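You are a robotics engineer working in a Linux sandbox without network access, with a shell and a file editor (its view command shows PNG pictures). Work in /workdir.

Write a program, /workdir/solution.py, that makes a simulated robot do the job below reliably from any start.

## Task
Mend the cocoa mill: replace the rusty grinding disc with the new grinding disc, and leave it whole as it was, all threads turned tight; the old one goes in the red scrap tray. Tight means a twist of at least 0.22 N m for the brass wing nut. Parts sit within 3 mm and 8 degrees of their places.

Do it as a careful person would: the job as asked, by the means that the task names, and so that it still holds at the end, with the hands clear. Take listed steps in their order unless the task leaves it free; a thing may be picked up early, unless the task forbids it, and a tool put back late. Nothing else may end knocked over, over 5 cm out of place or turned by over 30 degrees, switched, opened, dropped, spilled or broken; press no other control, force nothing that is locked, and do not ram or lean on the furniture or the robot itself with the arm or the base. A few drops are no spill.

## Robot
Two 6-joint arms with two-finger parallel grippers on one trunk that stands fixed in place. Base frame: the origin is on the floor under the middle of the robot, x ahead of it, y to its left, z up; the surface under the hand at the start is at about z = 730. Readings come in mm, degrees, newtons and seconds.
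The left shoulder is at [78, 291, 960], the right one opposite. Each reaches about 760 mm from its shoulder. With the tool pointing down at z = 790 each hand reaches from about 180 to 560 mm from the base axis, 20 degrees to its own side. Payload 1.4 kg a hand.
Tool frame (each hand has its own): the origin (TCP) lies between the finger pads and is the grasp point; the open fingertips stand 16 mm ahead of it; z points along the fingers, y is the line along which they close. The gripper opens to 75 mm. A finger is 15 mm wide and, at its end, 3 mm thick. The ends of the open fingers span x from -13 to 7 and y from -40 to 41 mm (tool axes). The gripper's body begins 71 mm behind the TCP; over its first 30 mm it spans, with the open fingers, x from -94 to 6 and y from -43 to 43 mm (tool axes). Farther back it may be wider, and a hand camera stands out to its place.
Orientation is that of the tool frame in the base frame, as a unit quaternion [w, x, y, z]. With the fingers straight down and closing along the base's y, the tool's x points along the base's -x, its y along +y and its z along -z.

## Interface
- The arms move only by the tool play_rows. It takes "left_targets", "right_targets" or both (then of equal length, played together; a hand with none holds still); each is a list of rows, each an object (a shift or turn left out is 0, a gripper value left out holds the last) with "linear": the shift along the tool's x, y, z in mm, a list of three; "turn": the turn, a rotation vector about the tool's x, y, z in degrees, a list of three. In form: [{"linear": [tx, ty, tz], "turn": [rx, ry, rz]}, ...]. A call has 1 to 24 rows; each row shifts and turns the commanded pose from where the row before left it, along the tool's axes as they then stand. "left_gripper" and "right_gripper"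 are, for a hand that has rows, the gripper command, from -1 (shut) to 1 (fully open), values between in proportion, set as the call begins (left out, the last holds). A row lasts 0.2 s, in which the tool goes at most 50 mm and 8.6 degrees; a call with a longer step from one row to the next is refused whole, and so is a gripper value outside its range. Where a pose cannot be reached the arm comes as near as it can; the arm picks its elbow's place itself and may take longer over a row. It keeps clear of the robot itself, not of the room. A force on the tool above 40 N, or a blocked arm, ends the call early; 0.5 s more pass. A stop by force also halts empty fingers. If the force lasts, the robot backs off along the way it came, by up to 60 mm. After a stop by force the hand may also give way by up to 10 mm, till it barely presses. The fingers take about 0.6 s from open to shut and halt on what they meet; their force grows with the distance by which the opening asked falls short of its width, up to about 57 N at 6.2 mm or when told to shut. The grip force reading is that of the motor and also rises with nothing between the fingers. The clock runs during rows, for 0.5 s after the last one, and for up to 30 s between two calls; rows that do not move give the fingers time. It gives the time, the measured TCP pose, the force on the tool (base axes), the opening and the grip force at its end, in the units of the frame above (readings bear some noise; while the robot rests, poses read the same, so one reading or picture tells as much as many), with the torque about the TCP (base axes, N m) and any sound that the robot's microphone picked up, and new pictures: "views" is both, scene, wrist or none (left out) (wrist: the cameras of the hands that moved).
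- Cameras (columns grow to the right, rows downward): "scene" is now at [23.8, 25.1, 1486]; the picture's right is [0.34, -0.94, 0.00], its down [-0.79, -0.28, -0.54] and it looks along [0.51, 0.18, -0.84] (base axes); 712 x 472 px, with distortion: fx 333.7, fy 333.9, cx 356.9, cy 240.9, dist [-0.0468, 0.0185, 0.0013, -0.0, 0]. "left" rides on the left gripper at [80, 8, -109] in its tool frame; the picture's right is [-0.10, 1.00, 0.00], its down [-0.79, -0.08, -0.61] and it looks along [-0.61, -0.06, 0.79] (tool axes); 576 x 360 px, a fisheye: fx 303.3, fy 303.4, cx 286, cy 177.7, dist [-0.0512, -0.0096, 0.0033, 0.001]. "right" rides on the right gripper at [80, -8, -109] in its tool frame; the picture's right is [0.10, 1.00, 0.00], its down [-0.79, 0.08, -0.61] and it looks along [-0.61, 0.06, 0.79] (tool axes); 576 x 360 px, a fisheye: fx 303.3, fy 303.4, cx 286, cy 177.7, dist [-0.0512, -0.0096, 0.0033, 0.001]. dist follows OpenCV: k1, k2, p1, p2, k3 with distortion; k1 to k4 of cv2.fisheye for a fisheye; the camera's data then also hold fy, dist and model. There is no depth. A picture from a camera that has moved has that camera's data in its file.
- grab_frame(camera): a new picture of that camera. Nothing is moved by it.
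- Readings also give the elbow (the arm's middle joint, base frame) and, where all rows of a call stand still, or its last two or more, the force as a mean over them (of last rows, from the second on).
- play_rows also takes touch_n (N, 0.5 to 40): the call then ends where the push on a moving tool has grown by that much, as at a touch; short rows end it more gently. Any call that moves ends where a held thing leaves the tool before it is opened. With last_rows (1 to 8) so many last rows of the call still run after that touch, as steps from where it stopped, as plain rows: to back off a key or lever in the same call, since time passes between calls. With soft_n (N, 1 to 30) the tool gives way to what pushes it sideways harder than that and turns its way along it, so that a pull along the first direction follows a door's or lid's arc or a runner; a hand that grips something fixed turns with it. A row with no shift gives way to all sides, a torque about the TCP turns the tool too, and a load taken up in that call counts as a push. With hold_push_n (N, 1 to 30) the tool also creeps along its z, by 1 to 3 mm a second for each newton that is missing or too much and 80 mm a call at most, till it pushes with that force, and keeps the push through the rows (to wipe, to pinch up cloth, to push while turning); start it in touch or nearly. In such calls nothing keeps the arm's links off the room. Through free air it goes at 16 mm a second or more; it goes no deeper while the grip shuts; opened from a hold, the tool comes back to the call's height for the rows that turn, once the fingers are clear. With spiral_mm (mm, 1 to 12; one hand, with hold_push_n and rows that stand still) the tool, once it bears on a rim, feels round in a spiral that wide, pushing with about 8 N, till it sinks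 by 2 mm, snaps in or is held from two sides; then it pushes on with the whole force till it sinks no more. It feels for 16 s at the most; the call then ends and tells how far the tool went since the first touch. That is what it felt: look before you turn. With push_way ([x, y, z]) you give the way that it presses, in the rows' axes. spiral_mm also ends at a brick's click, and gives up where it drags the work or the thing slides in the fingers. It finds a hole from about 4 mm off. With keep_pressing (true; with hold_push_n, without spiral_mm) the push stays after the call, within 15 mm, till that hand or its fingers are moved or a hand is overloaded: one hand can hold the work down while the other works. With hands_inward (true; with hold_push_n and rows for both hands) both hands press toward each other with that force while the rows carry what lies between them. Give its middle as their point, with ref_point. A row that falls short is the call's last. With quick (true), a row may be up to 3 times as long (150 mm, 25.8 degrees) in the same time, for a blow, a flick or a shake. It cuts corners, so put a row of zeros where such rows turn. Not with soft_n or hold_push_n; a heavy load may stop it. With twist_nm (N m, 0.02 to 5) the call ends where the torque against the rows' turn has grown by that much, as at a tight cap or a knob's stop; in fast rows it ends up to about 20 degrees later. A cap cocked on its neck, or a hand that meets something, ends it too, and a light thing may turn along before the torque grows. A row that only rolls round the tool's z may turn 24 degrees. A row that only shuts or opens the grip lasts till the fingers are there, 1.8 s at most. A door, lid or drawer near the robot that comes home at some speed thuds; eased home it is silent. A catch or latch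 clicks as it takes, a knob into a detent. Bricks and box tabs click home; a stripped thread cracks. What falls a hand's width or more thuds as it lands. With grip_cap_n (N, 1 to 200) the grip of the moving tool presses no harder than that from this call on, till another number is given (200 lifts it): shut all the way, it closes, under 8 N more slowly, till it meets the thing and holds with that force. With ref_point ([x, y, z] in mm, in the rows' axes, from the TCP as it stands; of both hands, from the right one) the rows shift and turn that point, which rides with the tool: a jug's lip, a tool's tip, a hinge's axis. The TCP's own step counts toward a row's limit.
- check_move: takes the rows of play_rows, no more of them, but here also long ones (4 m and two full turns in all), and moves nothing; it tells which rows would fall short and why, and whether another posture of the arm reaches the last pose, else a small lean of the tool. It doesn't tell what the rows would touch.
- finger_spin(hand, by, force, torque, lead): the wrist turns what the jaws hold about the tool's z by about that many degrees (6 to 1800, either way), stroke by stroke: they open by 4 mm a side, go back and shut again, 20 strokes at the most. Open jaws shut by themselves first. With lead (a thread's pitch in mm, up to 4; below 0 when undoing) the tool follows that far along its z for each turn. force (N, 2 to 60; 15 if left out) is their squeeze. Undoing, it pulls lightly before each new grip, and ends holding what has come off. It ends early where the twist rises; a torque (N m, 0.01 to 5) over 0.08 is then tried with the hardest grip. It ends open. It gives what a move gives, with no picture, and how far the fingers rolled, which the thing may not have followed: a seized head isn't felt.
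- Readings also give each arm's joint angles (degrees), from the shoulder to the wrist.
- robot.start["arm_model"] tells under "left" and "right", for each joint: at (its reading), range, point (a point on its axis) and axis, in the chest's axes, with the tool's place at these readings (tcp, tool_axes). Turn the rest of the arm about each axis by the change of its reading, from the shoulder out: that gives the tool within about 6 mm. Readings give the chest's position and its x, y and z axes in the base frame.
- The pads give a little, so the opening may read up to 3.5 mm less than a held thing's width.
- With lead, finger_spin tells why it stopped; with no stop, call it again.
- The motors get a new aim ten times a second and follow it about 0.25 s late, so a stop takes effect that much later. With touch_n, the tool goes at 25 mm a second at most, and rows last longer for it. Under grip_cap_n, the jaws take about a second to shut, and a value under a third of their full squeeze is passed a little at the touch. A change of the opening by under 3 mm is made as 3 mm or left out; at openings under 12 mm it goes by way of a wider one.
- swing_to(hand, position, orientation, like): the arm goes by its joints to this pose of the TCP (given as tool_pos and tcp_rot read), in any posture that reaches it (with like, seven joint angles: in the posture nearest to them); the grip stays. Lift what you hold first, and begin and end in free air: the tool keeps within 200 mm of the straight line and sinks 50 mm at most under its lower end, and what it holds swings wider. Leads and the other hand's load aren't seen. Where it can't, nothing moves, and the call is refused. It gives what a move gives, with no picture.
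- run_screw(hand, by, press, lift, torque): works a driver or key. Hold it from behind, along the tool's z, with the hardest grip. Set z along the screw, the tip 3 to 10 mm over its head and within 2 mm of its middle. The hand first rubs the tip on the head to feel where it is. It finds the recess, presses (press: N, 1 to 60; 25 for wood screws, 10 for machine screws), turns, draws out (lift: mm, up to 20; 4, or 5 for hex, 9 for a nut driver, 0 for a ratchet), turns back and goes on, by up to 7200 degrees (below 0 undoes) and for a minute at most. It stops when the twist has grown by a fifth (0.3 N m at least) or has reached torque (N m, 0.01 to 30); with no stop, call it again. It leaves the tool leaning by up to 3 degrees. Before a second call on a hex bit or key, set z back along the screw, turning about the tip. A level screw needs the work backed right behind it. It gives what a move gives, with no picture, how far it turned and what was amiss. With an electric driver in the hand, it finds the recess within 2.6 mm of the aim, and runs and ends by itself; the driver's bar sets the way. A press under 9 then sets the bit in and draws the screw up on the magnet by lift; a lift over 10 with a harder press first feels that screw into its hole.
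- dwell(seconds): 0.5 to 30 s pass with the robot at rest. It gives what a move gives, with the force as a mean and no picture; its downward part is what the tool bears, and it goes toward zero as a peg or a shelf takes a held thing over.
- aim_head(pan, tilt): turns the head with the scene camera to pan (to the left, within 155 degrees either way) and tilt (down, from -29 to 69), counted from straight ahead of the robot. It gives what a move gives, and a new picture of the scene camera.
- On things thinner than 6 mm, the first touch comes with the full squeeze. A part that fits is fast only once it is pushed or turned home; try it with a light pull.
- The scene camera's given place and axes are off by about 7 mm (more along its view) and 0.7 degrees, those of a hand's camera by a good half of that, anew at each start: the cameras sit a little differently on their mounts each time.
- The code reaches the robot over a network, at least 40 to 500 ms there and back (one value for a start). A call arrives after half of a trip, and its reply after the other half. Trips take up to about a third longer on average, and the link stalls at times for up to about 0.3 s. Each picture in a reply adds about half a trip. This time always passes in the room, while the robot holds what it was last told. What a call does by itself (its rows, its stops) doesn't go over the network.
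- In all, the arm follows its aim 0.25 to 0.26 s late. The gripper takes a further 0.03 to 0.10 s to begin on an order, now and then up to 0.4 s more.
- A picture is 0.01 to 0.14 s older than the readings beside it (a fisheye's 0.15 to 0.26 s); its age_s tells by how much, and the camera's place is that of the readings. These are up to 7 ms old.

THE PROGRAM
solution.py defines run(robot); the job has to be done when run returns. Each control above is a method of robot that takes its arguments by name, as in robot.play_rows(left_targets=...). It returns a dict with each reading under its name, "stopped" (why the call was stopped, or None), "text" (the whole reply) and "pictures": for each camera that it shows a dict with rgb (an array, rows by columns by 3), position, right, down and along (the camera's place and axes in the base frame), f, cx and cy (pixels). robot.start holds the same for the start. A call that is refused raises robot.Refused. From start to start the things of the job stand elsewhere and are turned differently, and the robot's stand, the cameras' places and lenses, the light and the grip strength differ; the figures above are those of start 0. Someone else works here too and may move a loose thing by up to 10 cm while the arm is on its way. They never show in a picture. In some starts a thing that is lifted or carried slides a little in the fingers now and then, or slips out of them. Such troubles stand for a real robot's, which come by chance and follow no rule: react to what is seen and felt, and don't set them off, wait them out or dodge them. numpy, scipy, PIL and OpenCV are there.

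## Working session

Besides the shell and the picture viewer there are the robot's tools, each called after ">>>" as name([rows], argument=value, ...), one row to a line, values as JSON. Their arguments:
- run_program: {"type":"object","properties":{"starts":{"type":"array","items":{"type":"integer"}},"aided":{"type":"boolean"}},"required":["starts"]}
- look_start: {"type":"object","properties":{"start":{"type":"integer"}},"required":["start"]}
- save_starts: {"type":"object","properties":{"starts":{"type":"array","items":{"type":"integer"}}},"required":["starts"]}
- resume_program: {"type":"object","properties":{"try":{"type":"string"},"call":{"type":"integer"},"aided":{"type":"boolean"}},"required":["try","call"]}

Start 0 reads:
clock: 0.0
left_tool_pos: [295.2, 155.9, 996.1]
left_tcp_rot: [0.004, 0.006, 1.0, 0.001]
left_contact_force: [0.0, 0.1, -0.3]
left_wrist_torque: [-0.01, 0.01, 0.03]
left_width: 75.0
left_gripper_force: 0.0
left_joint angles: [27.5, 9.0, 0.0, 91.1, 79.6, 90.3, 26.9]
left_elbow: [114.1, 272.1, 1220.9]
right_tool_pos: [283.5, -427.8, 992.7]
right_tcp_rot: [-0.007, 0.005, 1.0, -0.002]
right_contact_force: [0.7, -1.0, 1.1]
right_wrist_torque: [0.02, 0.01, -0.02]
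right_width: 75.0
right_gripper_force: 0.0
right_joint angles: [-25.3, 6.0, 0.0, 95.6, 79.1, 90.5, -24.8]
right_elbow: [103.0, -320.1, 1223.0]
chest position: [-0.0, 0.0, 959.9]
chest axes: [[1.0, -0.0002, 0.0], [0.0002, 1.0, 0.0], [0.0, 0.0, 1.0]]
head pan, tilt: [19.8, 57.2]
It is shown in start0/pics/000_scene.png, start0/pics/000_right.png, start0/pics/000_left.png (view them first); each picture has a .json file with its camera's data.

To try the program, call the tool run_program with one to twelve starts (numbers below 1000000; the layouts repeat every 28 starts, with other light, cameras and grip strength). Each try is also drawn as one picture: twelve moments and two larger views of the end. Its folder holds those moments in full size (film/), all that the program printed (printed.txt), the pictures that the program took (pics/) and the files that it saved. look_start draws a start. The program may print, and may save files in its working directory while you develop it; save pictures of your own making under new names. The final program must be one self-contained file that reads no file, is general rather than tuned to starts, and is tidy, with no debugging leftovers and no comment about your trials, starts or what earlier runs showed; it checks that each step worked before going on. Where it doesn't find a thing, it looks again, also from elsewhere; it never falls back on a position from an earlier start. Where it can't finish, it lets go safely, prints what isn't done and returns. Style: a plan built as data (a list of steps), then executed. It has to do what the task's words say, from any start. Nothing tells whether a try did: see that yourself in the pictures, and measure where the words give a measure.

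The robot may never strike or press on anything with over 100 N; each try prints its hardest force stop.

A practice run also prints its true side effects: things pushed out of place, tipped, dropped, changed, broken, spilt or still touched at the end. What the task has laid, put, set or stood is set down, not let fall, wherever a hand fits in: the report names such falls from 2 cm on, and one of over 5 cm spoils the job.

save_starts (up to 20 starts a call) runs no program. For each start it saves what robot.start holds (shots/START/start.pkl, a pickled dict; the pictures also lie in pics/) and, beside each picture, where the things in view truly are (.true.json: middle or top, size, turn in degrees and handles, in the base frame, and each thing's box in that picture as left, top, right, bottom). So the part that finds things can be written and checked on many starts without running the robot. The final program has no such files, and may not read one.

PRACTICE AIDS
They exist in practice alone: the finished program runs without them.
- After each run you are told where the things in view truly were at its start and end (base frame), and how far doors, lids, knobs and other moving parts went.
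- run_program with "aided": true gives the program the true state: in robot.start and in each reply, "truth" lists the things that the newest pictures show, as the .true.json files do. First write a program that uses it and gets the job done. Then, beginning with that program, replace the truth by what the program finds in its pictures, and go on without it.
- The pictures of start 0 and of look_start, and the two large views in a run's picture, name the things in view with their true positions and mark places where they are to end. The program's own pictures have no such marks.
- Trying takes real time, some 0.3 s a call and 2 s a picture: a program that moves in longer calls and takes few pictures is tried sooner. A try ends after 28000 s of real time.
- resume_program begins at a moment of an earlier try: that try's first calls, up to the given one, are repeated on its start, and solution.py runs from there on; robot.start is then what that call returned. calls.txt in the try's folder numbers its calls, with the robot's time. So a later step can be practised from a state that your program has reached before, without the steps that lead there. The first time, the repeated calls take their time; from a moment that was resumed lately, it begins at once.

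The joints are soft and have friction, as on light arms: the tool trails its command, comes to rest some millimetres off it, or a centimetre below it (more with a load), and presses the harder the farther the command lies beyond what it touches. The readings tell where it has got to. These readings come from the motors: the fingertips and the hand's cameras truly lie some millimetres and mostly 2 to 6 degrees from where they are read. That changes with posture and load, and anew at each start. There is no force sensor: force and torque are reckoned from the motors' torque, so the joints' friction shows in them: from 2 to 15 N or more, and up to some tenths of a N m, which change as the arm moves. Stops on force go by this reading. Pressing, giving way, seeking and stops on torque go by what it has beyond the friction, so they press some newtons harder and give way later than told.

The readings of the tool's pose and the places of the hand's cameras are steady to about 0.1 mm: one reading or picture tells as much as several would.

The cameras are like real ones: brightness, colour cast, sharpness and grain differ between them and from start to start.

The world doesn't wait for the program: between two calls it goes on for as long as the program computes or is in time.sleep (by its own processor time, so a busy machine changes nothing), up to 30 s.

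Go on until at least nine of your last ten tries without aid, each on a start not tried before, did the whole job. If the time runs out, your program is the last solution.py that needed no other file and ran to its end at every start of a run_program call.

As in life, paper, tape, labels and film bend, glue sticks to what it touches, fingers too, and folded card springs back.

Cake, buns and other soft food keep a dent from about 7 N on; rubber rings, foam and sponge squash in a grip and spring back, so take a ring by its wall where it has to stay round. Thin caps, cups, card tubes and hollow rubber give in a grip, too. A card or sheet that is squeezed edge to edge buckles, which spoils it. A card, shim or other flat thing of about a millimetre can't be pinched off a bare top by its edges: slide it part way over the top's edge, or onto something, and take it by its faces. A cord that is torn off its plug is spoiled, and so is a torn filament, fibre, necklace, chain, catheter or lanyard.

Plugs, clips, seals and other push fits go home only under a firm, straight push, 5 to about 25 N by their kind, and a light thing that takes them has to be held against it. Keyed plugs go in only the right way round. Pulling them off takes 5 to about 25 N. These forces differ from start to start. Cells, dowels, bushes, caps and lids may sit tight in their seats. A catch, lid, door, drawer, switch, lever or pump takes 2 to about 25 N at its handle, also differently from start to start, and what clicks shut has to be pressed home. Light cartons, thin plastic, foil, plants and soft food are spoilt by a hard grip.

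```bash
cd /workdir; ls -laR . | head -50; cat start0/pics/*.json; nproc; free -g; python3 -c "import cv2, scipy, numpy; print(cv2.__version__, scipy.__version__, numpy.__version__)"; pip list 2>/dev/null
```

```text
.:
total 16
drwxr-xr-x  4 agent agent 4096 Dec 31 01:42 .
drwxr-xr-x 22 root  root  4096 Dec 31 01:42 ..
drwxr-xr-x  2 agent agent 4096 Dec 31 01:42 pics
drwxr-xr-x  3 agent agent 4096 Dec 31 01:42 start0

./pics:
total 8
drwxr-xr-x 2 agent agent 4096 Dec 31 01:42 .
drwxr-xr-x 4 agent agent 4096 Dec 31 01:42 ..

./start0:
total 12
drwxr-xr-x 3 agent agent 4096 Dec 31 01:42 .
drwxr-xr-x 4 agent agent 4096 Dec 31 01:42 ..
drwxr-xr-x 2 agent agent 4096 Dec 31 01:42 pics

./start0/pics:
total 1164
drwxr-xr-x 2 agent agent   4096 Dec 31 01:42 .
drwxr-xr-x 3 agent agent   4096 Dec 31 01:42 ..
-rw-r--r-- 1 agent agent    271 Jan  1  1970 000_left.json
-rw-r--r-- 1 agent agent 353038 Jan  1  1970 000_left.png
-rw-r--r-- 1 agent agent    274 Jan  1  1970 000_right.json
-rw-r--r-- 1 agent agent 276789 Jan  1  1970 000_right.png
-rw-r--r-- 1 agent agent    270 Jan  1  1970 000_scene.json
-rw-r--r-- 1 agent agent 534361 Jan  1  1970 000_scene.png
{"position": [214.1, 164.8, 1105.3], "right": [0.109, 0.9941, 0.0027], "down": [0.7812, -0.0873, 0.6182], "along": [0.6146, -0.0654, -0.7861], "f": 303.3, "cx": 286.0, "cy": 177.7, "fy": 303.4, "dist": [-0.0512, -0.0096, 0.0033, 0.001], "model": "fisheye", "age_s": 0.21}{"position": [205.1, -432.8, 1102.9], "right": [-0.0876, 0.9961, -0.0025], "down": [0.7966, 0.0715, 0.6003], "along": [0.5981, 0.0506, -0.7998], "f": 303.3, "cx": 286.0, "cy": 177.7, "fy": 303.4, "dist": [-0.0512, -0.0096, 0.0033, 0.001], "model": "fisheye", "age_s": 0.197}{"position": [23.8, 25.1, 1486.0], "right": [0.3388, -0.9409, 0.0], "down": [-0.7909, -0.2848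, -0.5416], "along": [0.5096, 0.1835, -0.8406], "f": 333.7, "cx": 356.9, "cy": 240.9, "fy": 333.9, "dist": [-0.0468, 0.0185, 0.0013, -0.0, 0], "model": "radial", "age_s": 0.085}2
               total        used        free      shared  buff/cache   available
Mem:               3           0           3           0           0           3
Swap:              0           0           0
4.12.0 1.16.1 2.3.5
```

View /workdir/start0/pics/000_scene.png

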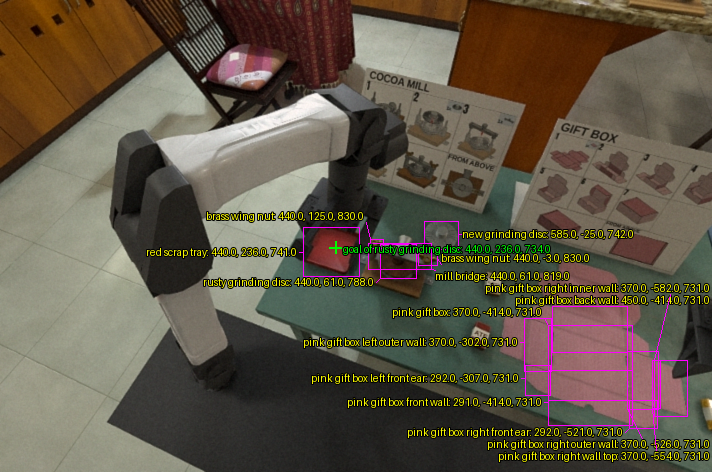

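View /workdir/start0/pics/000_right.png

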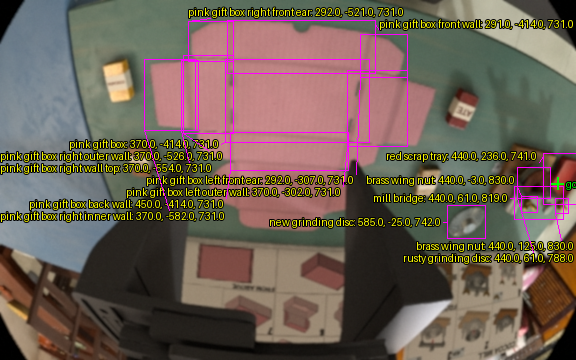

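View /workdir/start0/pics/000_left.png

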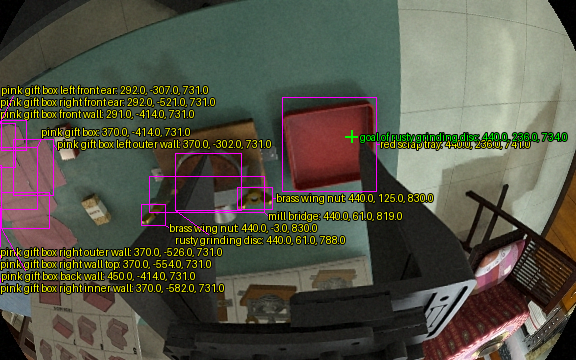

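>>> save_starts(starts=[0,1,2,3,4,5,6,7,8,9,10,11,12,13])

```text
shots/0: start.pkl, pics/000_scene.true.json, pics/000_right.true.json, pics/000_left.true.json
shots/1: start.pkl, pics/000_scene.true.json, pics/000_right.true.json, pics/000_left.true.json
shots/2: start.pkl, pics/000_scene.true.json, pics/000_right.true.json, pics/000_left.true.json
shots/3: start.pkl, pics/000_scene.true.json, pics/000_right.true.json, pics/000_left.true.json
shots/4: start.pkl, pics/000_scene.true.json, pics/000_right.true.json, pics/000_left.true.json
shots/5: start.pkl, pics/000_scene.true.json, pics/000_right.true.json, pics/000_left.true.json
shots/6: start.pkl, pics/000_scene.true.json, pics/000_right.true.json, pics/000_left.true.json
shots/7: start.pkl, pics/000_scene.true.json, pics/000_right.true.json, pics/000_left.true.json
shots/8: start.pkl, pics/000_scene.true.json, pics/000_right.true.json, pics/000_left.true.json
shots/9: start.pkl, pics/000_scene.true.json, pics/000_right.true.json, pics/000_left.true.json
shots/10: start.pkl, pics/000_scene.true.json, pics/000_right.true.json, pics/000_left.true.json
shots/11: start.pkl, pics/000_scene.true.json, pics/000_right.true.json, pics/000_left.true.json
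shots/12: start.pkl, pics/000_scene.true.json, pics/000_right.true.json, pics/000_left.true.json
shots/13: start.pkl, pics/000_scene.true.json, pics/000_right.true.json, pics/000_left.true.json
```

>>> save_starts(starts=[14,15,16,17,18,19,20,21,22,23,24,25,26,27])

```text
shots/14: start.pkl, pics/000_scene.true.json, pics/000_right.true.json, pics/000_left.true.json
shots/15: start.pkl, pics/000_scene.true.json, pics/000_right.true.json, pics/000_left.true.json
shots/16: start.pkl, pics/000_scene.true.json, pics/000_right.true.json, pics/000_left.true.json
shots/17: start.pkl, pics/000_scene.true.json, pics/000_right.true.json, pics/000_left.true.json
shots/18: start.pkl, pics/000_scene.true.json, pics/000_right.true.json, pics/000_left.true.json
shots/19: start.pkl, pics/000_scene.true.json, pics/000_right.true.json, pics/000_left.true.json
shots/20: start.pkl, pics/000_scene.true.json, pics/000_right.true.json, pics/000_left.true.json
shots/21: start.pkl, pics/000_scene.true.json, pics/000_right.true.json, pics/000_left.true.json
shots/22: start.pkl, pics/000_scene.true.json, pics/000_right.true.json, pics/000_left.true.json
shots/23: start.pkl, pics/000_scene.true.json, pics/000_right.true.json, pics/000_left.true.json
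shots/24: start.pkl, pics/000_scene.true.json, pics/000_right.true.json, pics/000_left.true.json
shots/25: start.pkl, pics/000_scene.true.json, pics/000_right.true.json, pics/000_left.true.json
shots/26: start.pkl, pics/000_scene.true.json, pics/000_right.true.json, pics/000_left.true.json
shots/27: start.pkl, pics/000_scene.true.json, pics/000_right.true.json, pics/000_left.true.json
```

```bash
cd /workdir; ls -R shots/0; cat shots/0/pics/000_scene.true.json; python3 -c "
import pickle
s=pickle.load(open('shots/0/start.pkl','rb'))
for k,v in s.items():
    if k=='pictures':
        for c,p in v.items(): print(c,{a:(b if a!='rgb' else b.shape) for a,b in p.items()})
    else: print(k,':',v)
"
```

```text
shots/0:
pics
start.pkl

shots/0/pics:
000_left.json
000_left.png
000_left.true.json
000_right.json
000_right.png
000_right.true.json
000_scene.json
000_scene.png
000_scene.true.json
{"time_s": 0.0, "things": [{"name": "new grinding disc", "centre": [585.0, -25.0, 742.0], "size": [90.0, 90.0, 24.0], "yaw": 112.0, "tilt": 0, "foot_top_z": [730.0, 754.0], "box": [424, 221, 458, 249]}, {"name": "mill bridge", "centre": [440.0, 61.0, 819.0], "size": [150.0, 24.0, 46.0], "yaw": -90.0, "tilt": 0, "foot_top_z": [796.0, 842.0], "box": [368, 243, 431, 269]}, {"name": "brass wing nut", "centre": [440.0, 125.0, 830.0], "size": [42.0, 18.0, 23.0], "yaw": -90.0, "tilt": 0, "foot_top_z": [819.0, 842.0], "box": [370, 239, 383, 248]}, {"name": "brass wing nut", "centre": [440.0, -3.0, 830.0], "size": [42.0, 18.0, 23.0], "yaw": -90.0, "tilt": 0, "foot_top_z": [819.0, 842.0], "box": [418, 253, 437, 265]}, {"name": "rusty grinding disc", "centre": [440.0, 61.0, 788.0], "size": [90.0, 90.0, 24.0], "yaw": -90.0, "tilt": 0, "foot_top_z": [776.0, 800.0], "box": [380, 244, 416, 278]}, {"name":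 "red scrap tray", "top": [440.0, 236.0, 734.0], "size": [119.0, 119.0], "yaw": -90.0}, {"name": "pink gift box front wall", "centre": [291.0, -414.0, 731.0], "moves": "turns", "axis": [0.0, 1.0, 0.0], "pivot": [316.0, -414.0, 731.0], "now": 0.0, "shut_open": [90.0, 0.0], "box": [548, 370, 632, 425]}, {"name": "pink gift box right front ear", "centre": [292.0, -521.0, 731.0], "handles": [[296.0, -539.0, 731.0]], "moves": "turns", "axis": [-1.0, 0.0, 0.0], "pivot": [290.0, -497.0, 731.0], "now": -0.0, "shut_open": [90.0, 0.0], "box": [629, 400, 657, 428]}, {"name": "pink gift box", "centre": [370.0, -414.0, 731.0], "size": [171.0, 107.0, 2.0], "yaw": -90.0, "tilt": 0, "foot_top_z": [730.0, 732.0], "box": [548, 325, 632, 400]}, {"name": "pink gift box right outer wall", "centre": [370.0, -526.0, 731.0], "moves": "turns", "axis": [-1.0, 0.0, 0.0], "pivot": [370.0, -500.0, 731.0], "now": -0.0, "shut_open": [90.0, 0.0], "box": [627, 351, 658, 409]}, {"name": "pink gift box left front ear", "centre": [292.0, -307.0, 731.0], "handles": [[296.0, -289.0, 731.0]], "moves": "turns", "axis": [1.0, 0.0, 0.0], "pivot": [290.0, -331.0, 731.0], "now": -0.0, "shut_open": [90.0, 0.0], "box": [525, 365, 550, 395]}, {"name": "pink gift box right wall top", "centre": [370.0, -554.0, 731.0], "moves": "turns", "axis": [-1.0, 0.0, 0.0], "pivot": [370.0, -552.0, 731.0], "now": 0.0, "shut_open": [90.0, 0.0], "box": [652, 360, 660, 408]}, {"name": "red scrap tray", "centre": [440.0, 236.0, 741.0], "size": [125.0, 125.0, 22.0], "yaw": -90.0, "tilt": 0, "foot_top_z": [730.0, 752.0], "box": [303, 227, 359, 276]}, {"name": "pink gift box left outer wall", "centre": [370.0, -302.0, 731.0], "moves": "turns", "axis": [1.0, 0.0, 0.0], "pivot": [370.0, -328.0, 731.0], "now": -0.0, "shut_open": [90.0, 0.0],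 "box": [524, 318, 551, 371]}, {"name": "pink gift box back wall", "centre": [450.0, -414.0, 731.0], "moves": "turns", "axis": [0.0, -1.0, 0.0], "pivot": [423.0, -414.0, 731.0], "now": -0.0, "shut_open": [90.0, 0.0], "box": [552, 306, 627, 352]}, {"name": "pink gift box right inner wall", "centre": [370.0, -582.0, 731.0], "handles": [[370.0, -600.0, 731.0]], "moves": "turns", "axis": [-1.0, 0.0, 0.0], "pivot": [370.0, -557.0, 731.0], "now": 0.0, "shut_open": [90.0, 0.0], "box": [654, 360, 687, 416]}]}stopped : None
text : clock: 0.0
left_tool_pos: [295.2, 155.9, 996.1]
left_tcp_rot: [0.004, 0.006, 1.0, 0.001]
left_contact_force: [0.0, 0.1, -0.3]
left_wrist_torque: [-0.01, 0.01, 0.03]
left_width: 75.0
left_gripper_force: 0.0
left_joint angles: [27.5, 9.0, 0.0, 91.1, 79.6, 90.3, 26.9]
left_elbow: [114.1, 272.1, 1220.9]
right_tool_pos: [283.5, -427.8, 992.7]
right_tcp_rot: [-0.007, 0.005, 1.0, -0.002]
right_contact_force: [0.7, -1.0, 1.1]
right_wrist_torque: [0.02, 0.01, -0.02]
right_width: 75.0
right_gripper_force: 0.0
right_joint angles: [-25.3, 6.0, 0.0, 95.6, 79.1, 90.5, -24.8]
right_elbow: [103.0, -320.1, 1223.0]
chest position: [-0.0, 0.0, 959.9]
chest axes: [[1.0, -0.0002, 0.0], [0.0002, 1.0, 0.0], [0.0, 0.0, 1.0]]
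head pan, tilt: [19.8, 57.2]
clock : 0.0
left_tool_pos : [295.2, 155.9, 996.1]
left_tcp_rot : [0.004, 0.006, 1.0, 0.001]
left_contact_force : [0.0, 0.1, -0.3]
left_wrist_torque : [-0.01, 0.01, 0.03]
left_width : 75.0
left_gripper_force : 0.0
left_joint angles : [27.5, 9.0, 0.0, 91.1, 79.6, 90.3, 26.9]
left_elbow : [114.1, 272.1, 1220.9]
right_tool_pos : [283.5, -427.8, 992.7]
right_tcp_rot : [-0.007, 0.005, 1.0, -0.002]
right_contact_force : [0.7, -1.0, 1.1]
right_wrist_torque : [0.02, 0.01, -0.02]
right_width : 75.0
right_gripper_force : 0.0
right_joint angles : [-25.3, 6.0, 0.0, 95.6, 79.1, 90.5, -24.8]
right_elbow : [103.0, -320.1, 1223.0]
chest position : [-0.0, 0.0, 959.9]
chest axes : [[1.0, -0.0002, 0.0], [0.0002, 1.0, 0.0], [0.0, 0.0, 1.0]]
head pan, tilt : [19.8, 57.2]
scene {'position': array([  23.8,   25.1, 1486. ]), 'right': array([ 0.3388, -0.9409,  0.    ]), 'down': array([-0.7909, -0.2848, -0.5416]), 'along': array([ 0.5096,  0.1835, -0.8406]), 'f': 333.7, 'cx': 356.9, 'cy': 240.9, 'fy': 333.9, 'dist': array([-0.0468,  0.0185,  0.0013, -0.    ,  0.    ]), 'model': 'radial', 'age_s': 0.085, 'rgb': (472, 712, 3)}
right {'position': array([ 205.1, -432.8, 1102.9]), 'right': array([-0.0876,  0.9961, -0.0025]), 'down': array([0.7966, 0.0715, 0.6003]), 'along': array([ 0.5981,  0.0506, -0.7998]), 'f': 303.3, 'cx': 286.0, 'cy': 177.7, 'fy': 303.4, 'dist': array([-0.0512, -0.0096,  0.0033,  0.001 ]), 'model': 'fisheye', 'age_s': 0.197, 'rgb': (360, 576, 3)}
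left {'position': array([ 214.1,  164.8, 1105.3]), 'right': array([0.109 , 0.9941, 0.0027]), 'down': array([ 0.7812, -0.0873,  0.6182]), 'along': array([ 0.6146, -0.0654, -0.7861]), 'f': 303.3, 'cx': 286.0, 'cy': 177.7, 'fy': 303.4, 'dist': array([-0.0512, -0.0096,  0.0033,  0.001 ]), 'model': 'fisheye', 'age_s': 0.21, 'rgb': (360, 576, 3)}
arm_model : {'left': {'at': [27.52, 8.97, 0.01, 91.12, 79.55, 90.31, 26.87], 'range': [[-148.0, 173.0], [-88.0, 118.0], [0.0, 0.0], [2.0, 175.0], [-88.0, 88.0], [2.0, 178.0], [-118.0, 118.0]], 'point': [[60.0, 300.0, -40.9], [77.7, 290.7, 0.0], [77.7, 290.7, 0.0], [114.2, 271.7, 260.8], [337.5, 155.4, 276.9], [372.9, 137.0, 203.1], [338.2, 155.3, 167.6]], 'axis': [[0.0, 0.0, -1.0], [0.462, 0.8869, 0.0], [0.0, 0.0, 0.0], [0.462, 0.8869, 0.0], [0.462, 0.8869, 0.0], [0.8869, -0.462, 0.0061], [-0.0079, -0.002, 1.0]], 'slides': [False, False, False, False, False, False, False], 'tcp': [295.2, 156.1, 36.2], 'tool_axes': [[-0.9999, 0.0112, -0.0079], [0.0112, 0.9999, 0.0021], [0.0079, 0.002, -1.0]]}, 'right': {'at': [-25.32, 5.96, 0.0, 95.62, 79.08, 90.52, -24.78], 'range': [[-148.0, 173.0], [-88.0, 118.0], [0.0, 0.0], [2.0, 175.0], [-88.0, 88.0], [2.0, 178.0], [-118.0, 118.0]], 'point': [[60.0, -300.0, -40.9], [78.1, -308.5, 0.0], [78.1, -308.5, 0.0], [102.9, -320.3, 262.6], [330.7, -428.1, 272.2], [365.6, -444.6, 197.7], [329.4, -427.8, 162.9]], 'axis': [[0.0, 0.0, 1.0], [0.4277, 0.9039, 0.0], [0.0, 0.0, 0.0], [0.4277, 0.9039, 0.0], [0.4277, 0.9039, 0.0], [-0.9038, 0.4277, 0.0114], [-0.0142, -0.0033, -0.9999]], 'slides': [False, False, False, False, False, False, False], 'tcp': [283.6, -427.9, 32.5], 'tool_axes': [[-0.9999, 0.0095, 0.0142], [0.0094, 1.0, -0.0035], [-0.0142, -0.0033, -0.9999]]}}
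```

```bash
cd /workdir; cat > tab.py <<'E'
import json,pickle
for s in range(28):
    st=pickle.load(open(f'shots/{s}/start.pkl','rb'))
    T={}
    for c in ['scene','left','right']:
        for t in json.load(open(f'shots/{s}/pics/000_{c}.true.json'))['things']:
            if 'size' in t and 'centre' in t: T[(t['name'],tuple(t['centre']))]=t
    print(s, st['left_tool_pos'], st['right_tool_pos'], st['head pan, tilt'], st['chest position'])
    for (n,c),t in sorted(T.items()):
        print('    ',n,c,t['size'],t['yaw'],t['foot_top_z'])
E
python3 tab.py
```

```text
0 [295.2, 155.9, 996.1] [283.5, -427.8, 992.7] [19.8, 57.2] [-0.0, 0.0, 959.9]
     brass wing nut (440.0, -3.0, 830.0) [42.0, 18.0, 23.0] -90.0 [819.0, 842.0]
     brass wing nut (440.0, 125.0, 830.0) [42.0, 18.0, 23.0] -90.0 [819.0, 842.0]
     mill bridge (440.0, 61.0, 819.0) [150.0, 24.0, 46.0] -90.0 [796.0, 842.0]
     new grinding disc (585.0, -25.0, 742.0) [90.0, 90.0, 24.0] 112.0 [730.0, 754.0]
     pink gift box (370.0, -414.0, 731.0) [171.0, 107.0, 2.0] -90.0 [730.0, 732.0]
     red scrap tray (440.0, 236.0, 741.0) [125.0, 125.0, 22.0] -90.0 [730.0, 752.0]
     rusty grinding disc (440.0, 61.0, 788.0) [90.0, 90.0, 24.0] -90.0 [776.0, 800.0]
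1 [264.0, 70.0, 996.4] [330.7, -213.9, 995.3] [-13.2, 60.3] [-0.1, -0.0, 960.0]
     amaranth bar (380.0, -279.0, 739.0) [58.0, 34.0, 17.0] -173.0 [730.0, 747.0]
     brass wing nut (340.0, -103.0, 830.0) [42.0, 18.0, 23.0] -90.0 [819.0, 842.0]
     brass wing nut (340.0, 25.0, 830.0) [42.0, 18.0, 23.0] -90.0 [819.0, 842.0]
     mill bridge (340.0, -39.0, 819.0) [150.0, 24.0, 46.0] -90.0 [796.0, 842.0]
     new grinding disc (467.0, -174.0, 742.0) [90.0, 90.0, 24.0] 149.0 [730.0, 754.0]
     quince paste (240.0, -269.0, 739.0) [58.0, 34.0, 17.0] 174.0 [730.0, 747.0]
     red scrap tray (340.0, 136.0, 741.0) [125.0, 125.0, 22.0] -90.0 [730.0, 752.0]
     rusty grinding disc (340.0, -39.0, 788.0) [90.0, 90.0, 24.0] -90.0 [776.0, 800.0]
2 [263.8, 70.7, 996.5] [283.7, -176.0, 994.6] [1.4, 61.4] [0.0, 0.2, 960.1]
     amaranth bar (430.0, -329.0, 739.0) [58.0, 34.0, 17.0] -173.0 [730.0, 747.0]
     brass wing nut (390.0, -153.0, 830.0) [42.0, 18.0, 23.0] -90.0 [819.0, 842.0]
     brass wing nut (390.0, -25.0, 830.0) [42.0, 18.0, 23.0] -90.0 [819.0, 842.0]
     mill bridge (390.0, -89.0, 819.0) [150.0, 24.0, 46.0] -90.0 [796.0, 842.0]
     new grinding disc (505.0, -177.0, 742.0) [90.0, 90.0, 24.0] 163.0 [730.0, 754.0]
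     quince paste (290.0, -319.0, 739.0) [58.0, 34.0, 17.0] 174.0 [730.0, 747.0]
     red scrap tray (390.0, 86.0, 741.0) [125.0, 125.0, 22.0] -90.0 [730.0, 752.0]
     rusty grinding disc (390.0, -89.0, 788.0) [90.0, 90.0, 24.0] -90.0 [776.0, 800.0]
3 [287.5, 170.2, 995.2] [268.3, -453.7, 991.7] [14.8, 60.8] [0.1, 0.1, 960.1]
     brass wing nut (390.0, -53.0, 830.0) [42.0, 18.0, 23.0] -90.0 [819.0, 842.0]
     brass wing nut (390.0, 75.0, 830.0) [42.0, 18.0, 23.0] -90.0 [819.0, 842.0]
     mill bridge (390.0, 11.0, 819.0) [150.0, 24.0, 46.0] -90.0 [796.0, 842.0]
     new grinding disc (547.0, -132.0, 742.0) [90.0, 90.0, 24.0] 78.0 [730.0, 754.0]
     pink gift box (320.0, -464.0, 731.0) [171.0, 107.0, 2.0] -90.0 [730.0, 732.0]
     red scrap tray (390.0, 186.0, 741.0) [125.0, 125.0, 22.0] -90.0 [730.0, 752.0]
     rusty grinding disc (390.0, 11.0, 788.0) [90.0, 90.0, 24.0] -90.0 [776.0, 800.0]
4 [259.3, 86.0, 1023.7] [297.6, -150.8, 1023.5] [-7.2, 55.3] [0.0, -0.0, 960.0]
     amaranth bar (480.0, -229.0, 739.0) [58.0, 34.0, 17.0] -173.0 [730.0, 747.0]
     brass wing nut (440.0, -53.0, 830.0) [42.0, 18.0, 23.0] -90.0 [819.0, 842.0]
     brass wing nut (440.0, 75.0, 830.0) [42.0, 18.0, 23.0] -90.0 [819.0, 842.0]
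     mill bridge (440.0, 11.0, 819.0) [150.0, 24.0, 46.0] -90.0 [796.0, 842.0]
     new grinding disc (589.0, -219.0, 742.0) [90.0, 90.0, 24.0] -78.0 [730.0, 754.0]
     quince paste (340.0, -219.0, 739.0) [58.0, 34.0, 17.0] 174.0 [730.0, 747.0]
     red scrap tray (440.0, 186.0, 741.0) [125.0, 125.0, 22.0] -90.0 [730.0, 752.0]
     rusty grinding disc (440.0, 11.0, 788.0) [90.0, 90.0, 24.0] -90.0 [776.0, 800.0]
5 [271.9, 23.9, 996.6] [332.5, -271.3, 994.7] [-6.9, 55.1] [-0.0, -0.0, 960.0]
     amaranth bar (480.0, -379.0, 739.0) [58.0, 34.0, 17.0] -173.0 [730.0, 747.0]
     brass wing nut (440.0, -203.0, 830.0) [42.0, 18.0, 23.0] -90.0 [819.0, 842.0]
     brass wing nut (440.0, -75.0, 830.0) [42.0, 18.0, 23.0] -90.0 [819.0, 842.0]
     mill bridge (440.0, -139.0, 819.0) [150.0, 24.0, 46.0] -90.0 [796.0, 842.0]
     new grinding disc (574.0, -252.0, 742.0) [90.0, 90.0, 24.0] 30.0 [730.0, 754.0]
     pink gift box (370.0, -614.0, 731.0) [171.0, 107.0, 2.0] -90.0 [730.0, 732.0]
     quince paste (340.0, -369.0, 739.0) [58.0, 34.0, 17.0] 174.0 [730.0, 747.0]
     red scrap tray (440.0, 36.0, 741.0) [125.0, 125.0, 22.0] -90.0 [730.0, 752.0]
     rusty grinding disc (440.0, -139.0, 788.0) [90.0, 90.0, 24.0] -90.0 [776.0, 800.0]
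6 [264.4, 57.9, 995.9] [291.6, -159.1, 995.1] [-9.2, 52.0] [-0.0, -0.1, 959.9]
     amaranth bar (430.0, -279.0, 739.0) [58.0, 34.0, 17.0] -173.0 [730.0, 747.0]
     brass wing nut (390.0, -103.0, 830.0) [42.0, 18.0, 23.0] -90.0 [819.0, 842.0]
     brass wing nut (390.0, 25.0, 830.0) [42.0, 18.0, 23.0] -90.0 [819.0, 842.0]
     mill bridge (390.0, -39.0, 819.0) [150.0, 24.0, 46.0] -90.0 [796.0, 842.0]
     new grinding disc (535.0, -271.0, 742.0) [90.0, 90.0, 24.0] -9.0 [730.0, 754.0]
     pink gift box (320.0, -514.0, 731.0) [171.0, 107.0, 2.0] -90.0 [730.0, 732.0]
     quince paste (290.0, -269.0, 739.0) [58.0, 34.0, 17.0] 174.0 [730.0, 747.0]
     red scrap tray (390.0, 136.0, 741.0) [125.0, 125.0, 22.0] -90.0 [730.0, 752.0]
     rusty grinding disc (390.0, -39.0, 788.0) [90.0, 90.0, 24.0] -90.0 [776.0, 800.0]
7 [269.9, 15.9, 998.1] [298.9, -257.7, 995.6] [-4.5, 58.1] [-0.1, 0.0, 960.1]
     amaranth bar (480.0, -379.0, 739.0) [58.0, 34.0, 17.0] -173.0 [730.0, 747.0]
     brass wing nut (440.0, -203.0, 830.0) [42.0, 18.0, 23.0] -90.0 [819.0, 842.0]
     brass wing nut (440.0, -75.0, 830.0) [42.0, 18.0, 23.0] -90.0 [819.0, 842.0]
     mill bridge (440.0, -139.0, 819.0) [150.0, 24.0, 46.0] -90.0 [796.0, 842.0]
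     new grinding disc (494.0, -281.0, 742.0) [90.0, 90.0, 24.0] -7.0 [730.0, 754.0]
     quince paste (340.0, -369.0, 739.0) [58.0, 34.0, 17.0] 174.0 [730.0, 747.0]
     red scrap tray (440.0, 36.0, 741.0) [125.0, 125.0, 22.0] -90.0 [730.0, 752.0]
     rusty grinding disc (440.0, -139.0, 788.0) [90.0, 90.0, 24.0] -90.0 [776.0, 800.0]
8 [272.4, 42.7, 994.4] [283.1, -175.3, 994.9] [-13.7, 60.7] [0.1, -0.2, 960.0]
     amaranth bar (430.0, -329.0, 739.0) [58.0, 34.0, 17.0] -173.0 [730.0, 747.0]
     brass wing nut (390.0, -153.0, 830.0) [42.0, 18.0, 23.0] -90.0 [819.0, 842.0]
     brass wing nut (390.0, -25.0, 830.0) [42.0, 18.0, 23.0] -90.0 [819.0, 842.0]
     mill bridge (390.0, -89.0, 819.0) [150.0, 24.0, 46.0] -90.0 [796.0, 842.0]
     new grinding disc (508.0, -231.0, 742.0) [90.0, 90.0, 24.0] -14.0 [730.0, 754.0]
     quince paste (290.0, -319.0, 739.0) [58.0, 34.0, 17.0] 174.0 [730.0, 747.0]
     red scrap tray (390.0, 86.0, 741.0) [125.0, 125.0, 22.0] -90.0 [730.0, 752.0]
     rusty grinding disc (390.0, -89.0, 788.0) [90.0, 90.0, 24.0] -90.0 [776.0, 800.0]
9 [293.9, 159.9, 1017.6] [312.4, -115.3, 995.9] [24.1, 60.1] [0.1, -0.2, 959.9]
     amaranth bar (380.0, -229.0, 739.0) [58.0, 34.0, 17.0] -173.0 [730.0, 747.0]
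     brass wing nut (340.0, -53.0, 830.0) [42.0, 18.0, 23.0] -90.0 [819.0, 842.0]
     brass wing nut (340.0, 75.0, 830.0) [42.0, 18.0, 23.0] -90.0 [819.0, 842.0]
     cocoa mill leaflet (682.0, 16.0, 863.0) [420.0, 193.0, 265.0] -93.0 [730.0, 995.0]
     mill bridge (340.0, 11.0, 819.0) [150.0, 24.0, 46.0] -90.0 [796.0, 842.0]
     new grinding disc (482.0, 48.0, 742.0) [90.0, 90.0, 24.0] 12.0 [730.0, 754.0]
     quince paste (240.0, -219.0, 739.0) [58.0, 34.0, 17.0] 174.0 [730.0, 747.0]
     red scrap tray (340.0, 186.0, 741.0) [125.0, 125.0, 22.0] -90.0 [730.0, 752.0]
     rusty grinding disc (340.0, 11.0, 788.0) [90.0, 90.0, 24.0] -90.0 [776.0, 800.0]
10 [267.3, 56.8, 997.1] [326.0, -221.6, 995.4] [-3.9, 60.7] [-0.1, -0.1, 959.9]
     amaranth bar (430.0, -329.0, 739.0) [58.0, 34.0, 17.0] -173.0 [730.0, 747.0]
     brass wing nut (390.0, -153.0, 830.0) [42.0, 18.0, 23.0] -90.0 [819.0, 842.0]
     brass wing nut (390.0, -25.0, 830.0) [42.0, 18.0, 23.0] -90.0 [819.0, 842.0]
     mill bridge (390.0, -89.0, 819.0) [150.0, 24.0, 46.0] -90.0 [796.0, 842.0]
     new grinding disc (508.0, -184.0, 742.0) [90.0, 90.0, 24.0] 164.0 [730.0, 754.0]
     pink gift box (320.0, -564.0, 731.0) [171.0, 107.0, 2.0] -90.0 [730.0, 732.0]
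     quince paste (290.0, -319.0, 739.0) [58.0, 34.0, 17.0] 174.0 [730.0, 747.0]
     red scrap tray (390.0, 86.0, 741.0) [125.0, 125.0, 22.0] -90.0 [730.0, 752.0]
     rusty grinding disc (390.0, -89.0, 788.0) [90.0, 90.0, 24.0] -90.0 [776.0, 800.0]
11 [296.3, 154.8, 995.4] [260.1, -78.8, 995.8] [18.1, 59.8] [-0.0, 0.1, 959.9]
     amaranth bar (480.0, -179.0, 739.0) [58.0, 34.0, 17.0] -173.0 [730.0, 747.0]
     brass wing nut (440.0, -3.0, 830.0) [42.0, 18.0, 23.0] -90.0 [819.0, 842.0]
     brass wing nut (440.0, 125.0, 830.0) [42.0, 18.0, 23.0] -90.0 [819.0, 842.0]
     mill bridge (440.0, 61.0, 819.0) [150.0, 24.0, 46.0] -90.0 [796.0, 842.0]
     new grinding disc (593.0, -47.0, 742.0) [90.0, 90.0, 24.0] 10.0 [730.0, 754.0]
     pink gift box (370.0, -414.0, 731.0) [171.0, 107.0, 2.0] -90.0 [730.0, 732.0]
     quince paste (340.0, -169.0, 739.0) [58.0, 34.0, 17.0] 174.0 [730.0, 747.0]
     red scrap tray (440.0, 236.0, 741.0) [125.0, 125.0, 22.0] -90.0 [730.0, 752.0]
     rusty grinding disc (440.0, 61.0, 788.0) [90.0, 90.0, 24.0] -90.0 [776.0, 800.0]
12 [299.8, 152.1, 1020.3] [261.8, -79.7, 995.3] [14.1, 61.1] [0.0, 0.2, 959.9]
     amaranth bar (430.0, -179.0, 739.0) [58.0, 34.0, 17.0] -173.0 [730.0, 747.0]
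     brass wing nut (390.0, -3.0, 830.0) [42.0, 18.0, 23.0] -90.0 [819.0, 842.0]
     brass wing nut (390.0, 125.0, 830.0) [42.0, 18.0, 23.0] -90.0 [819.0, 842.0]
     mill bridge (390.0, 61.0, 819.0) [150.0, 24.0, 46.0] -90.0 [796.0, 842.0]
     new grinding disc (509.0, -90.0, 742.0) [90.0, 90.0, 24.0] 84.0 [730.0, 754.0]
     quince paste (290.0, -169.0, 739.0) [58.0, 34.0, 17.0] 174.0 [730.0, 747.0]
     red scrap tray (390.0, 236.0, 741.0) [125.0, 125.0, 22.0] -90.0 [730.0, 752.0]
     rusty grinding disc (390.0, 61.0, 788.0) [90.0, 90.0, 24.0] -90.0 [776.0, 800.0]
13 [303.1, 138.4, 995.2] [286.1, -171.5, 995.3] [-12.4, 59.8] [0.1, 0.0, 960.0]
     amaranth bar (480.0, -279.0, 739.0) [58.0, 34.0, 17.0] -173.0 [730.0, 747.0]
     brass wing nut (440.0, -103.0, 830.0) [42.0, 18.0, 23.0] -90.0 [819.0, 842.0]
     brass wing nut (440.0, 25.0, 830.0) [42.0, 18.0, 23.0] -90.0 [819.0, 842.0]
     mill bridge (440.0, -39.0, 819.0) [150.0, 24.0, 46.0] -90.0 [796.0, 842.0]
     new grinding disc (490.0, -177.0, 742.0) [90.0, 90.0, 24.0] -56.0 [730.0, 754.0]
     quince paste (340.0, -269.0, 739.0) [58.0, 34.0, 17.0] 174.0 [730.0, 747.0]
     red scrap tray (440.0, 136.0, 741.0) [125.0, 125.0, 22.0] -90.0 [730.0, 752.0]
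     rusty grinding disc (440.0, -39.0, 788.0) [90.0, 90.0, 24.0] -90.0 [776.0, 800.0]
14 [268.5, 49.7, 997.3] [324.7, -223.8, 995.0] [-5.3, 56.3] [0.1, 0.0, 959.9]
     amaranth bar (530.0, -379.0, 739.0) [58.0, 34.0, 17.0] -173.0 [730.0, 747.0]
     brass wing nut (490.0, -203.0, 830.0) [42.0, 18.0, 23.0] -90.0 [819.0, 842.0]
     brass wing nut (490.0, -75.0, 830.0) [42.0, 18.0, 23.0] -90.0 [819.0, 842.0]
     mill bridge (490.0, -139.0, 819.0) [150.0, 24.0, 46.0] -90.0 [796.0, 842.0]
     new grinding disc (619.0, -280.0, 742.0) [90.0, 90.0, 24.0] -6.0 [730.0, 754.0]
     quince paste (390.0, -369.0, 739.0) [58.0, 34.0, 17.0] 174.0 [730.0, 747.0]
     red scrap tray (490.0, 36.0, 741.0) [125.0, 125.0, 22.0] -90.0 [730.0, 752.0]
     rusty grinding disc (490.0, -139.0, 788.0) [90.0, 90.0, 24.0] -90.0 [776.0, 800.0]
15 [295.4, 151.6, 1016.7] [304.5, -131.9, 995.6] [8.5, 63.9] [0.2, 0.1, 959.9]
     amaranth bar (480.0, -229.0, 739.0) [58.0, 34.0, 17.0] -173.0 [730.0, 747.0]
     brass wing nut (440.0, -53.0, 830.0) [42.0, 18.0, 23.0] -90.0 [819.0, 842.0]
     brass wing nut (440.0, 75.0, 830.0) [42.0, 18.0, 23.0] -90.0 [819.0, 842.0]
     mill bridge (440.0, 11.0, 819.0) [150.0, 24.0, 46.0] -90.0 [796.0, 842.0]
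     new grinding disc (330.0, -93.0, 742.0) [90.0, 90.0, 24.0] -131.0 [730.0, 754.0]
     quince paste (340.0, -219.0, 739.0) [58.0, 34.0, 17.0] 174.0 [730.0, 747.0]
     red scrap tray (440.0, 186.0, 741.0) [125.0, 125.0, 22.0] -90.0 [730.0, 752.0]
     rusty grinding disc (440.0, 11.0, 788.0) [90.0, 90.0, 24.0] -90.0 [776.0, 800.0]
16 [262.8, 64.8, 996.3] [290.3, -161.9, 995.5] [1.1, 57.7] [0.0, 0.0, 960.0]
     amaranth bar (480.0, -279.0, 739.0) [58.0, 34.0, 17.0] -173.0 [730.0, 747.0]
     brass wing nut (440.0, -103.0, 830.0) [42.0, 18.0, 23.0] -90.0 [819.0, 842.0]
     brass wing nut (440.0, 25.0, 830.0) [42.0, 18.0, 23.0] -90.0 [819.0, 842.0]
     mill bridge (440.0, -39.0, 819.0) [150.0, 24.0, 46.0] -90.0 [796.0, 842.0]
     new grinding disc (572.0, -167.0, 742.0) [90.0, 90.0, 24.0] -77.0 [730.0, 754.0]
     quince paste (340.0, -269.0, 739.0) [58.0, 34.0, 17.0] 174.0 [730.0, 747.0]
     red scrap tray (440.0, 136.0, 741.0) [125.0, 125.0, 22.0] -90.0 [730.0, 752.0]
     rusty grinding disc (440.0, -39.0, 788.0) [90.0, 90.0, 24.0] -90.0 [776.0, 800.0]
17 [307.3, 125.0, 996.0] [306.1, -128.7, 995.8] [-2.3, 58.1] [-0.0, -0.0, 959.9]
     amaranth bar (480.0, -229.0, 739.0) [58.0, 34.0, 17.0] -173.0 [730.0, 747.0]
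     brass wing nut (440.0, -53.0, 830.0) [42.0, 18.0, 23.0] -90.0 [819.0, 842.0]
     brass wing nut (440.0, 75.0, 830.0) [42.0, 18.0, 23.0] -90.0 [819.0, 842.0]
     mill bridge (440.0, 11.0, 819.0) [150.0, 24.0, 46.0] -90.0 [796.0, 842.0]
     new grinding disc (579.0, -180.0, 742.0) [90.0, 90.0, 24.0] -171.0 [730.0, 754.0]
     quince paste (340.0, -219.0, 739.0) [58.0, 34.0, 17.0] 174.0 [730.0, 747.0]
     red scrap tray (440.0, 186.0, 741.0) [125.0, 125.0, 22.0] -90.0 [730.0, 752.0]
     rusty grinding disc (440.0, 11.0, 788.0) [90.0, 90.0, 24.0] -90.0 [776.0, 800.0]
18 [284.3, 174.7, 995.5] [285.5, -422.3, 991.8] [3.2, 60.6] [-0.2, 0.0, 959.9]
     brass wing nut (390.0, -3.0, 830.0) [42.0, 18.0, 23.0] -90.0 [819.0, 842.0]
     brass wing nut (390.0, 125.0, 830.0) [42.0, 18.0, 23.0] -90.0 [819.0, 842.0]
     mill bridge (390.0, 61.0, 819.0) [150.0, 24.0, 46.0] -90.0 [796.0, 842.0]
     new grinding disc (536.0, -9.0, 742.0) [90.0, 90.0, 24.0] 66.0 [730.0, 754.0]
     pink gift box (320.0, -414.0, 731.0) [171.0, 107.0, 2.0] -90.0 [730.0, 732.0]
     red scrap tray (390.0, 236.0, 741.0) [125.0, 125.0, 22.0] -90.0 [730.0, 752.0]
     rusty grinding disc (390.0, 61.0, 788.0) [90.0, 90.0, 24.0] -90.0 [776.0, 800.0]
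19 [259.5, 89.4, 995.8] [291.9, -162.1, 995.0] [6.6, 61.1] [-0.1, -0.0, 959.9]
     amaranth bar (430.0, -329.0, 739.0) [58.0, 34.0, 17.0] -173.0 [730.0, 747.0]
     brass wing nut (390.0, -153.0, 830.0) [42.0, 18.0, 23.0] -90.0 [819.0, 842.0]
     brass wing nut (390.0, -25.0, 830.0) [42.0, 18.0, 23.0] -90.0 [819.0, 842.0]
     mill bridge (390.0, -89.0, 819.0) [150.0, 24.0, 46.0] -90.0 [796.0, 842.0]
     new grinding disc (530.0, -136.0, 742.0) [90.0, 90.0, 24.0] 143.0 [730.0, 754.0]
     quince paste (290.0, -319.0, 739.0) [58.0, 34.0, 17.0] 174.0 [730.0, 747.0]
     red scrap tray (390.0, 86.0, 741.0) [125.0, 125.0, 22.0] -90.0 [730.0, 752.0]
     rusty grinding disc (390.0, -89.0, 788.0) [90.0, 90.0, 24.0] -90.0 [776.0, 800.0]
20 [307.9, 127.0, 996.5] [306.5, -128.8, 995.6] [0.3, 60.0] [0.0, -0.1, 959.8]
     amaranth bar (430.0, -229.0, 739.0) [58.0, 34.0, 17.0] -173.0 [730.0, 747.0]
     brass wing nut (390.0, -53.0, 830.0) [42.0, 18.0, 23.0] -90.0 [819.0, 842.0]
     brass wing nut (390.0, 75.0, 830.0) [42.0, 18.0, 23.0] -90.0 [819.0, 842.0]
     mill bridge (390.0, 11.0, 819.0) [150.0, 24.0, 46.0] -90.0 [796.0, 842.0]
     new grinding disc (528.0, -118.0, 742.0) [90.0, 90.0, 24.0] 83.0 [730.0, 754.0]
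     pink gift box (320.0, -464.0, 731.0) [171.0, 107.0, 2.0] -90.0 [730.0, 732.0]
     quince paste (290.0, -219.0, 739.0) [58.0, 34.0, 17.0] 174.0 [730.0, 747.0]
     red scrap tray (390.0, 186.0, 741.0) [125.0, 125.0, 22.0] -90.0 [730.0, 752.0]
     rusty grinding disc (390.0, 11.0, 788.0) [90.0, 90.0, 24.0] -90.0 [776.0, 800.0]
21 [308.0, 122.9, 995.8] [290.7, -174.0, 1028.2] [12.6, 62.6] [0.2, -0.1, 960.0]
     amaranth bar (430.0, -279.0, 739.0) [58.0, 34.0, 17.0] -173.0 [730.0, 747.0]
     brass wing nut (390.0, -103.0, 830.0) [42.0, 18.0, 23.0] -90.0 [819.0, 842.0]
     brass wing nut (390.0, 25.0, 830.0) [42.0, 18.0, 23.0] -90.0 [819.0, 842.0]
     mill bridge (390.0, -39.0, 819.0) [150.0, 24.0, 46.0] -90.0 [796.0, 842.0]
     new grinding disc (509.0, -135.0, 742.0) [90.0, 90.0, 24.0] -20.0 [730.0, 754.0]
     pink gift box (320.0, -514.0, 731.0) [171.0, 107.0, 2.0] -90.0 [730.0, 732.0]
     quince paste (290.0, -269.0, 739.0) [58.0, 34.0, 17.0] 174.0 [730.0, 747.0]
     red scrap tray (426.0, 117.0, 741.0) [125.0, 125.0, 22.0] -24.0 [730.0, 752.0]
     rusty grinding disc (390.0, -39.0, 788.0) [90.0, 90.0, 24.0] -90.0 [776.0, 800.0]
22 [267.0, 61.0, 996.5] [287.4, -170.8, 995.9] [-15.4, 61.4] [-0.1, -0.2, 960.1]
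     amaranth bar (430.0, -329.0, 739.0) [58.0, 34.0, 17.0] -173.0 [730.0, 747.0]
     brass wing nut (390.0, -153.0, 830.0) [42.0, 18.0, 23.0] -90.0 [819.0, 842.0]
     brass wing nut (390.0, -25.0, 830.0) [42.0, 18.0, 23.0] -90.0 [819.0, 842.0]
     mill bridge (390.0, -89.0, 819.0) [150.0, 24.0, 46.0] -90.0 [796.0, 842.0]
     new grinding disc (532.0, -217.0, 742.0) [90.0, 90.0, 24.0] 143.0 [730.0, 754.0]
     quince paste (290.0, -319.0, 739.0) [58.0, 34.0, 17.0] 174.0 [730.0, 747.0]
     red scrap tray (390.0, 86.0, 741.0) [125.0, 125.0, 22.0] -90.0 [730.0, 752.0]
     rusty grinding disc (390.0, -89.0, 788.0) [90.0, 90.0, 24.0] -90.0 [776.0, 800.0]
23 [270.6, 31.5, 997.8] [297.2, -258.2, 996.0] [-8.9, 59.6] [0.0, 0.1, 960.0]
     amaranth bar (430.0, -329.0, 739.0) [58.0, 34.0, 17.0] -173.0 [730.0, 747.0]
     brass wing nut (390.0, -153.0, 830.0) [42.0, 18.0, 23.0] -90.0 [819.0, 842.0]
     brass wing nut (390.0, -25.0, 830.0) [42.0, 18.0, 23.0] -90.0 [819.0, 842.0]
     mill bridge (390.0, -89.0, 819.0) [150.0, 24.0, 46.0] -90.0 [796.0, 842.0]
     new grinding disc (537.0, -296.0, 742.0) [90.0, 90.0, 24.0] -40.0 [730.0, 754.0]
     pink gift box (320.0, -564.0, 731.0) [171.0, 107.0, 2.0] -90.0 [730.0, 732.0]
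     quince paste (290.0, -319.0, 739.0) [58.0, 34.0, 17.0] 174.0 [730.0, 747.0]
     red scrap tray (390.0, 86.0, 741.0) [125.0, 125.0, 22.0] -90.0 [730.0, 752.0]
     rusty grinding disc (390.0, -89.0, 788.0) [90.0, 90.0, 24.0] -90.0 [776.0, 800.0]
24 [351.1, 233.8, 995.4] [278.9, -432.0, 990.8] [26.8, 51.3] [0.1, -0.0, 960.3]
     brass wing nut (440.0, -3.0, 830.0) [42.0, 18.0, 23.0] -90.0 [819.0, 842.0]
     brass wing nut (440.0, 125.0, 830.0) [42.0, 18.0, 23.0] -90.0 [819.0, 842.0]
     mill bridge (440.0, 61.0, 819.0) [150.0, 24.0, 46.0] -90.0 [796.0, 842.0]
     new grinding disc (579.0, -94.0, 742.0) [90.0, 90.0, 24.0] 97.0 [730.0, 754.0]
     pink gift box (370.0, -414.0, 731.0) [171.0, 107.0, 2.0] -90.0 [730.0, 732.0]
     red scrap tray (440.0, 236.0, 741.0) [125.0, 125.0, 22.0] -90.0 [730.0, 752.0]
     rusty grinding disc (440.0, 61.0, 788.0) [90.0, 90.0, 24.0] -90.0 [776.0, 800.0]
25 [269.8, 43.3, 997.1] [303.9, -251.2, 995.4] [-13.7, 61.4] [0.1, 0.2, 959.9]
     amaranth bar (430.0, -329.0, 739.0) [58.0, 34.0, 17.0] -173.0 [730.0, 747.0]
     brass wing nut (390.0, -153.0, 830.0) [42.0, 18.0, 23.0] -90.0 [819.0, 842.0]
     brass wing nut (390.0, -25.0, 830.0) [42.0, 18.0, 23.0] -90.0 [819.0, 842.0]
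     mill bridge (390.0, -89.0, 819.0) [150.0, 24.0, 46.0] -90.0 [796.0, 842.0]
     new grinding disc (502.0, -214.0, 742.0) [90.0, 90.0, 24.0] -161.0 [730.0, 754.0]
     pink gift box (320.0, -564.0, 731.0) [171.0, 107.0, 2.0] -90.0 [730.0, 732.0]
     quince paste (290.0, -319.0, 739.0) [58.0, 34.0, 17.0] 174.0 [730.0, 747.0]
     red scrap tray (390.0, 86.0, 741.0) [125.0, 125.0, 22.0] -90.0 [730.0, 752.0]
     rusty grinding disc (390.0, -89.0, 788.0) [90.0, 90.0, 24.0] -90.0 [776.0, 800.0]
26 [259.2, 78.5, 997.4] [282.2, -176.1, 1023.8] [-6.9, 60.6] [0.2, 0.0, 959.8]
     amaranth bar (430.0, -329.0, 739.0) [58.0, 34.0, 17.0] -173.0 [730.0, 747.0]
     brass wing nut (390.0, -153.0, 830.0) [42.0, 18.0, 23.0] -90.0 [819.0, 842.0]
     brass wing nut (390.0, -25.0, 830.0) [42.0, 18.0, 23.0] -90.0 [819.0, 842.0]
     mill bridge (390.0, -89.0, 819.0) [150.0, 24.0, 46.0] -90.0 [796.0, 842.0]
     new grinding disc (509.0, -222.0, 742.0) [90.0, 90.0, 24.0] 2.0 [730.0, 754.0]
     quince paste (290.0, -319.0, 739.0) [58.0, 34.0, 17.0] 174.0 [730.0, 747.0]
     red scrap tray (398.0, 73.0, 741.0) [125.0, 125.0, 22.0] 85.0 [730.0, 752.0]
     rusty grinding disc (390.0, -89.0, 788.0) [90.0, 90.0, 24.0] -90.0 [776.0, 800.0]
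27 [262.9, 63.9, 996.9] [308.5, -123.8, 995.7] [7.5, 59.0] [-0.0, -0.0, 960.1]
     amaranth bar (530.0, -279.0, 739.0) [58.0, 34.0, 17.0] -173.0 [730.0, 747.0]
     brass wing nut (490.0, -103.0, 830.0) [42.0, 18.0, 23.0] -90.0 [819.0, 842.0]
     brass wing nut (490.0, 25.0, 830.0) [42.0, 18.0, 23.0] -90.0 [819.0, 842.0]
     mill bridge (490.0, -39.0, 819.0) [150.0, 24.0, 46.0] -90.0 [796.0, 842.0]
     new grinding disc (399.0, -168.0, 742.0) [90.0, 90.0, 24.0] -53.0 [730.0, 754.0]
     quince paste (390.0, -269.0, 739.0) [58.0, 34.0, 17.0] 174.0 [730.0, 747.0]
     red scrap tray (490.0, 136.0, 741.0) [125.0, 125.0, 22.0] -90.0 [730.0, 752.0]
     rusty grinding disc (490.0, -39.0, 788.0) [90.0, 90.0, 24.0] -90.0 [776.0, 800.0]
```

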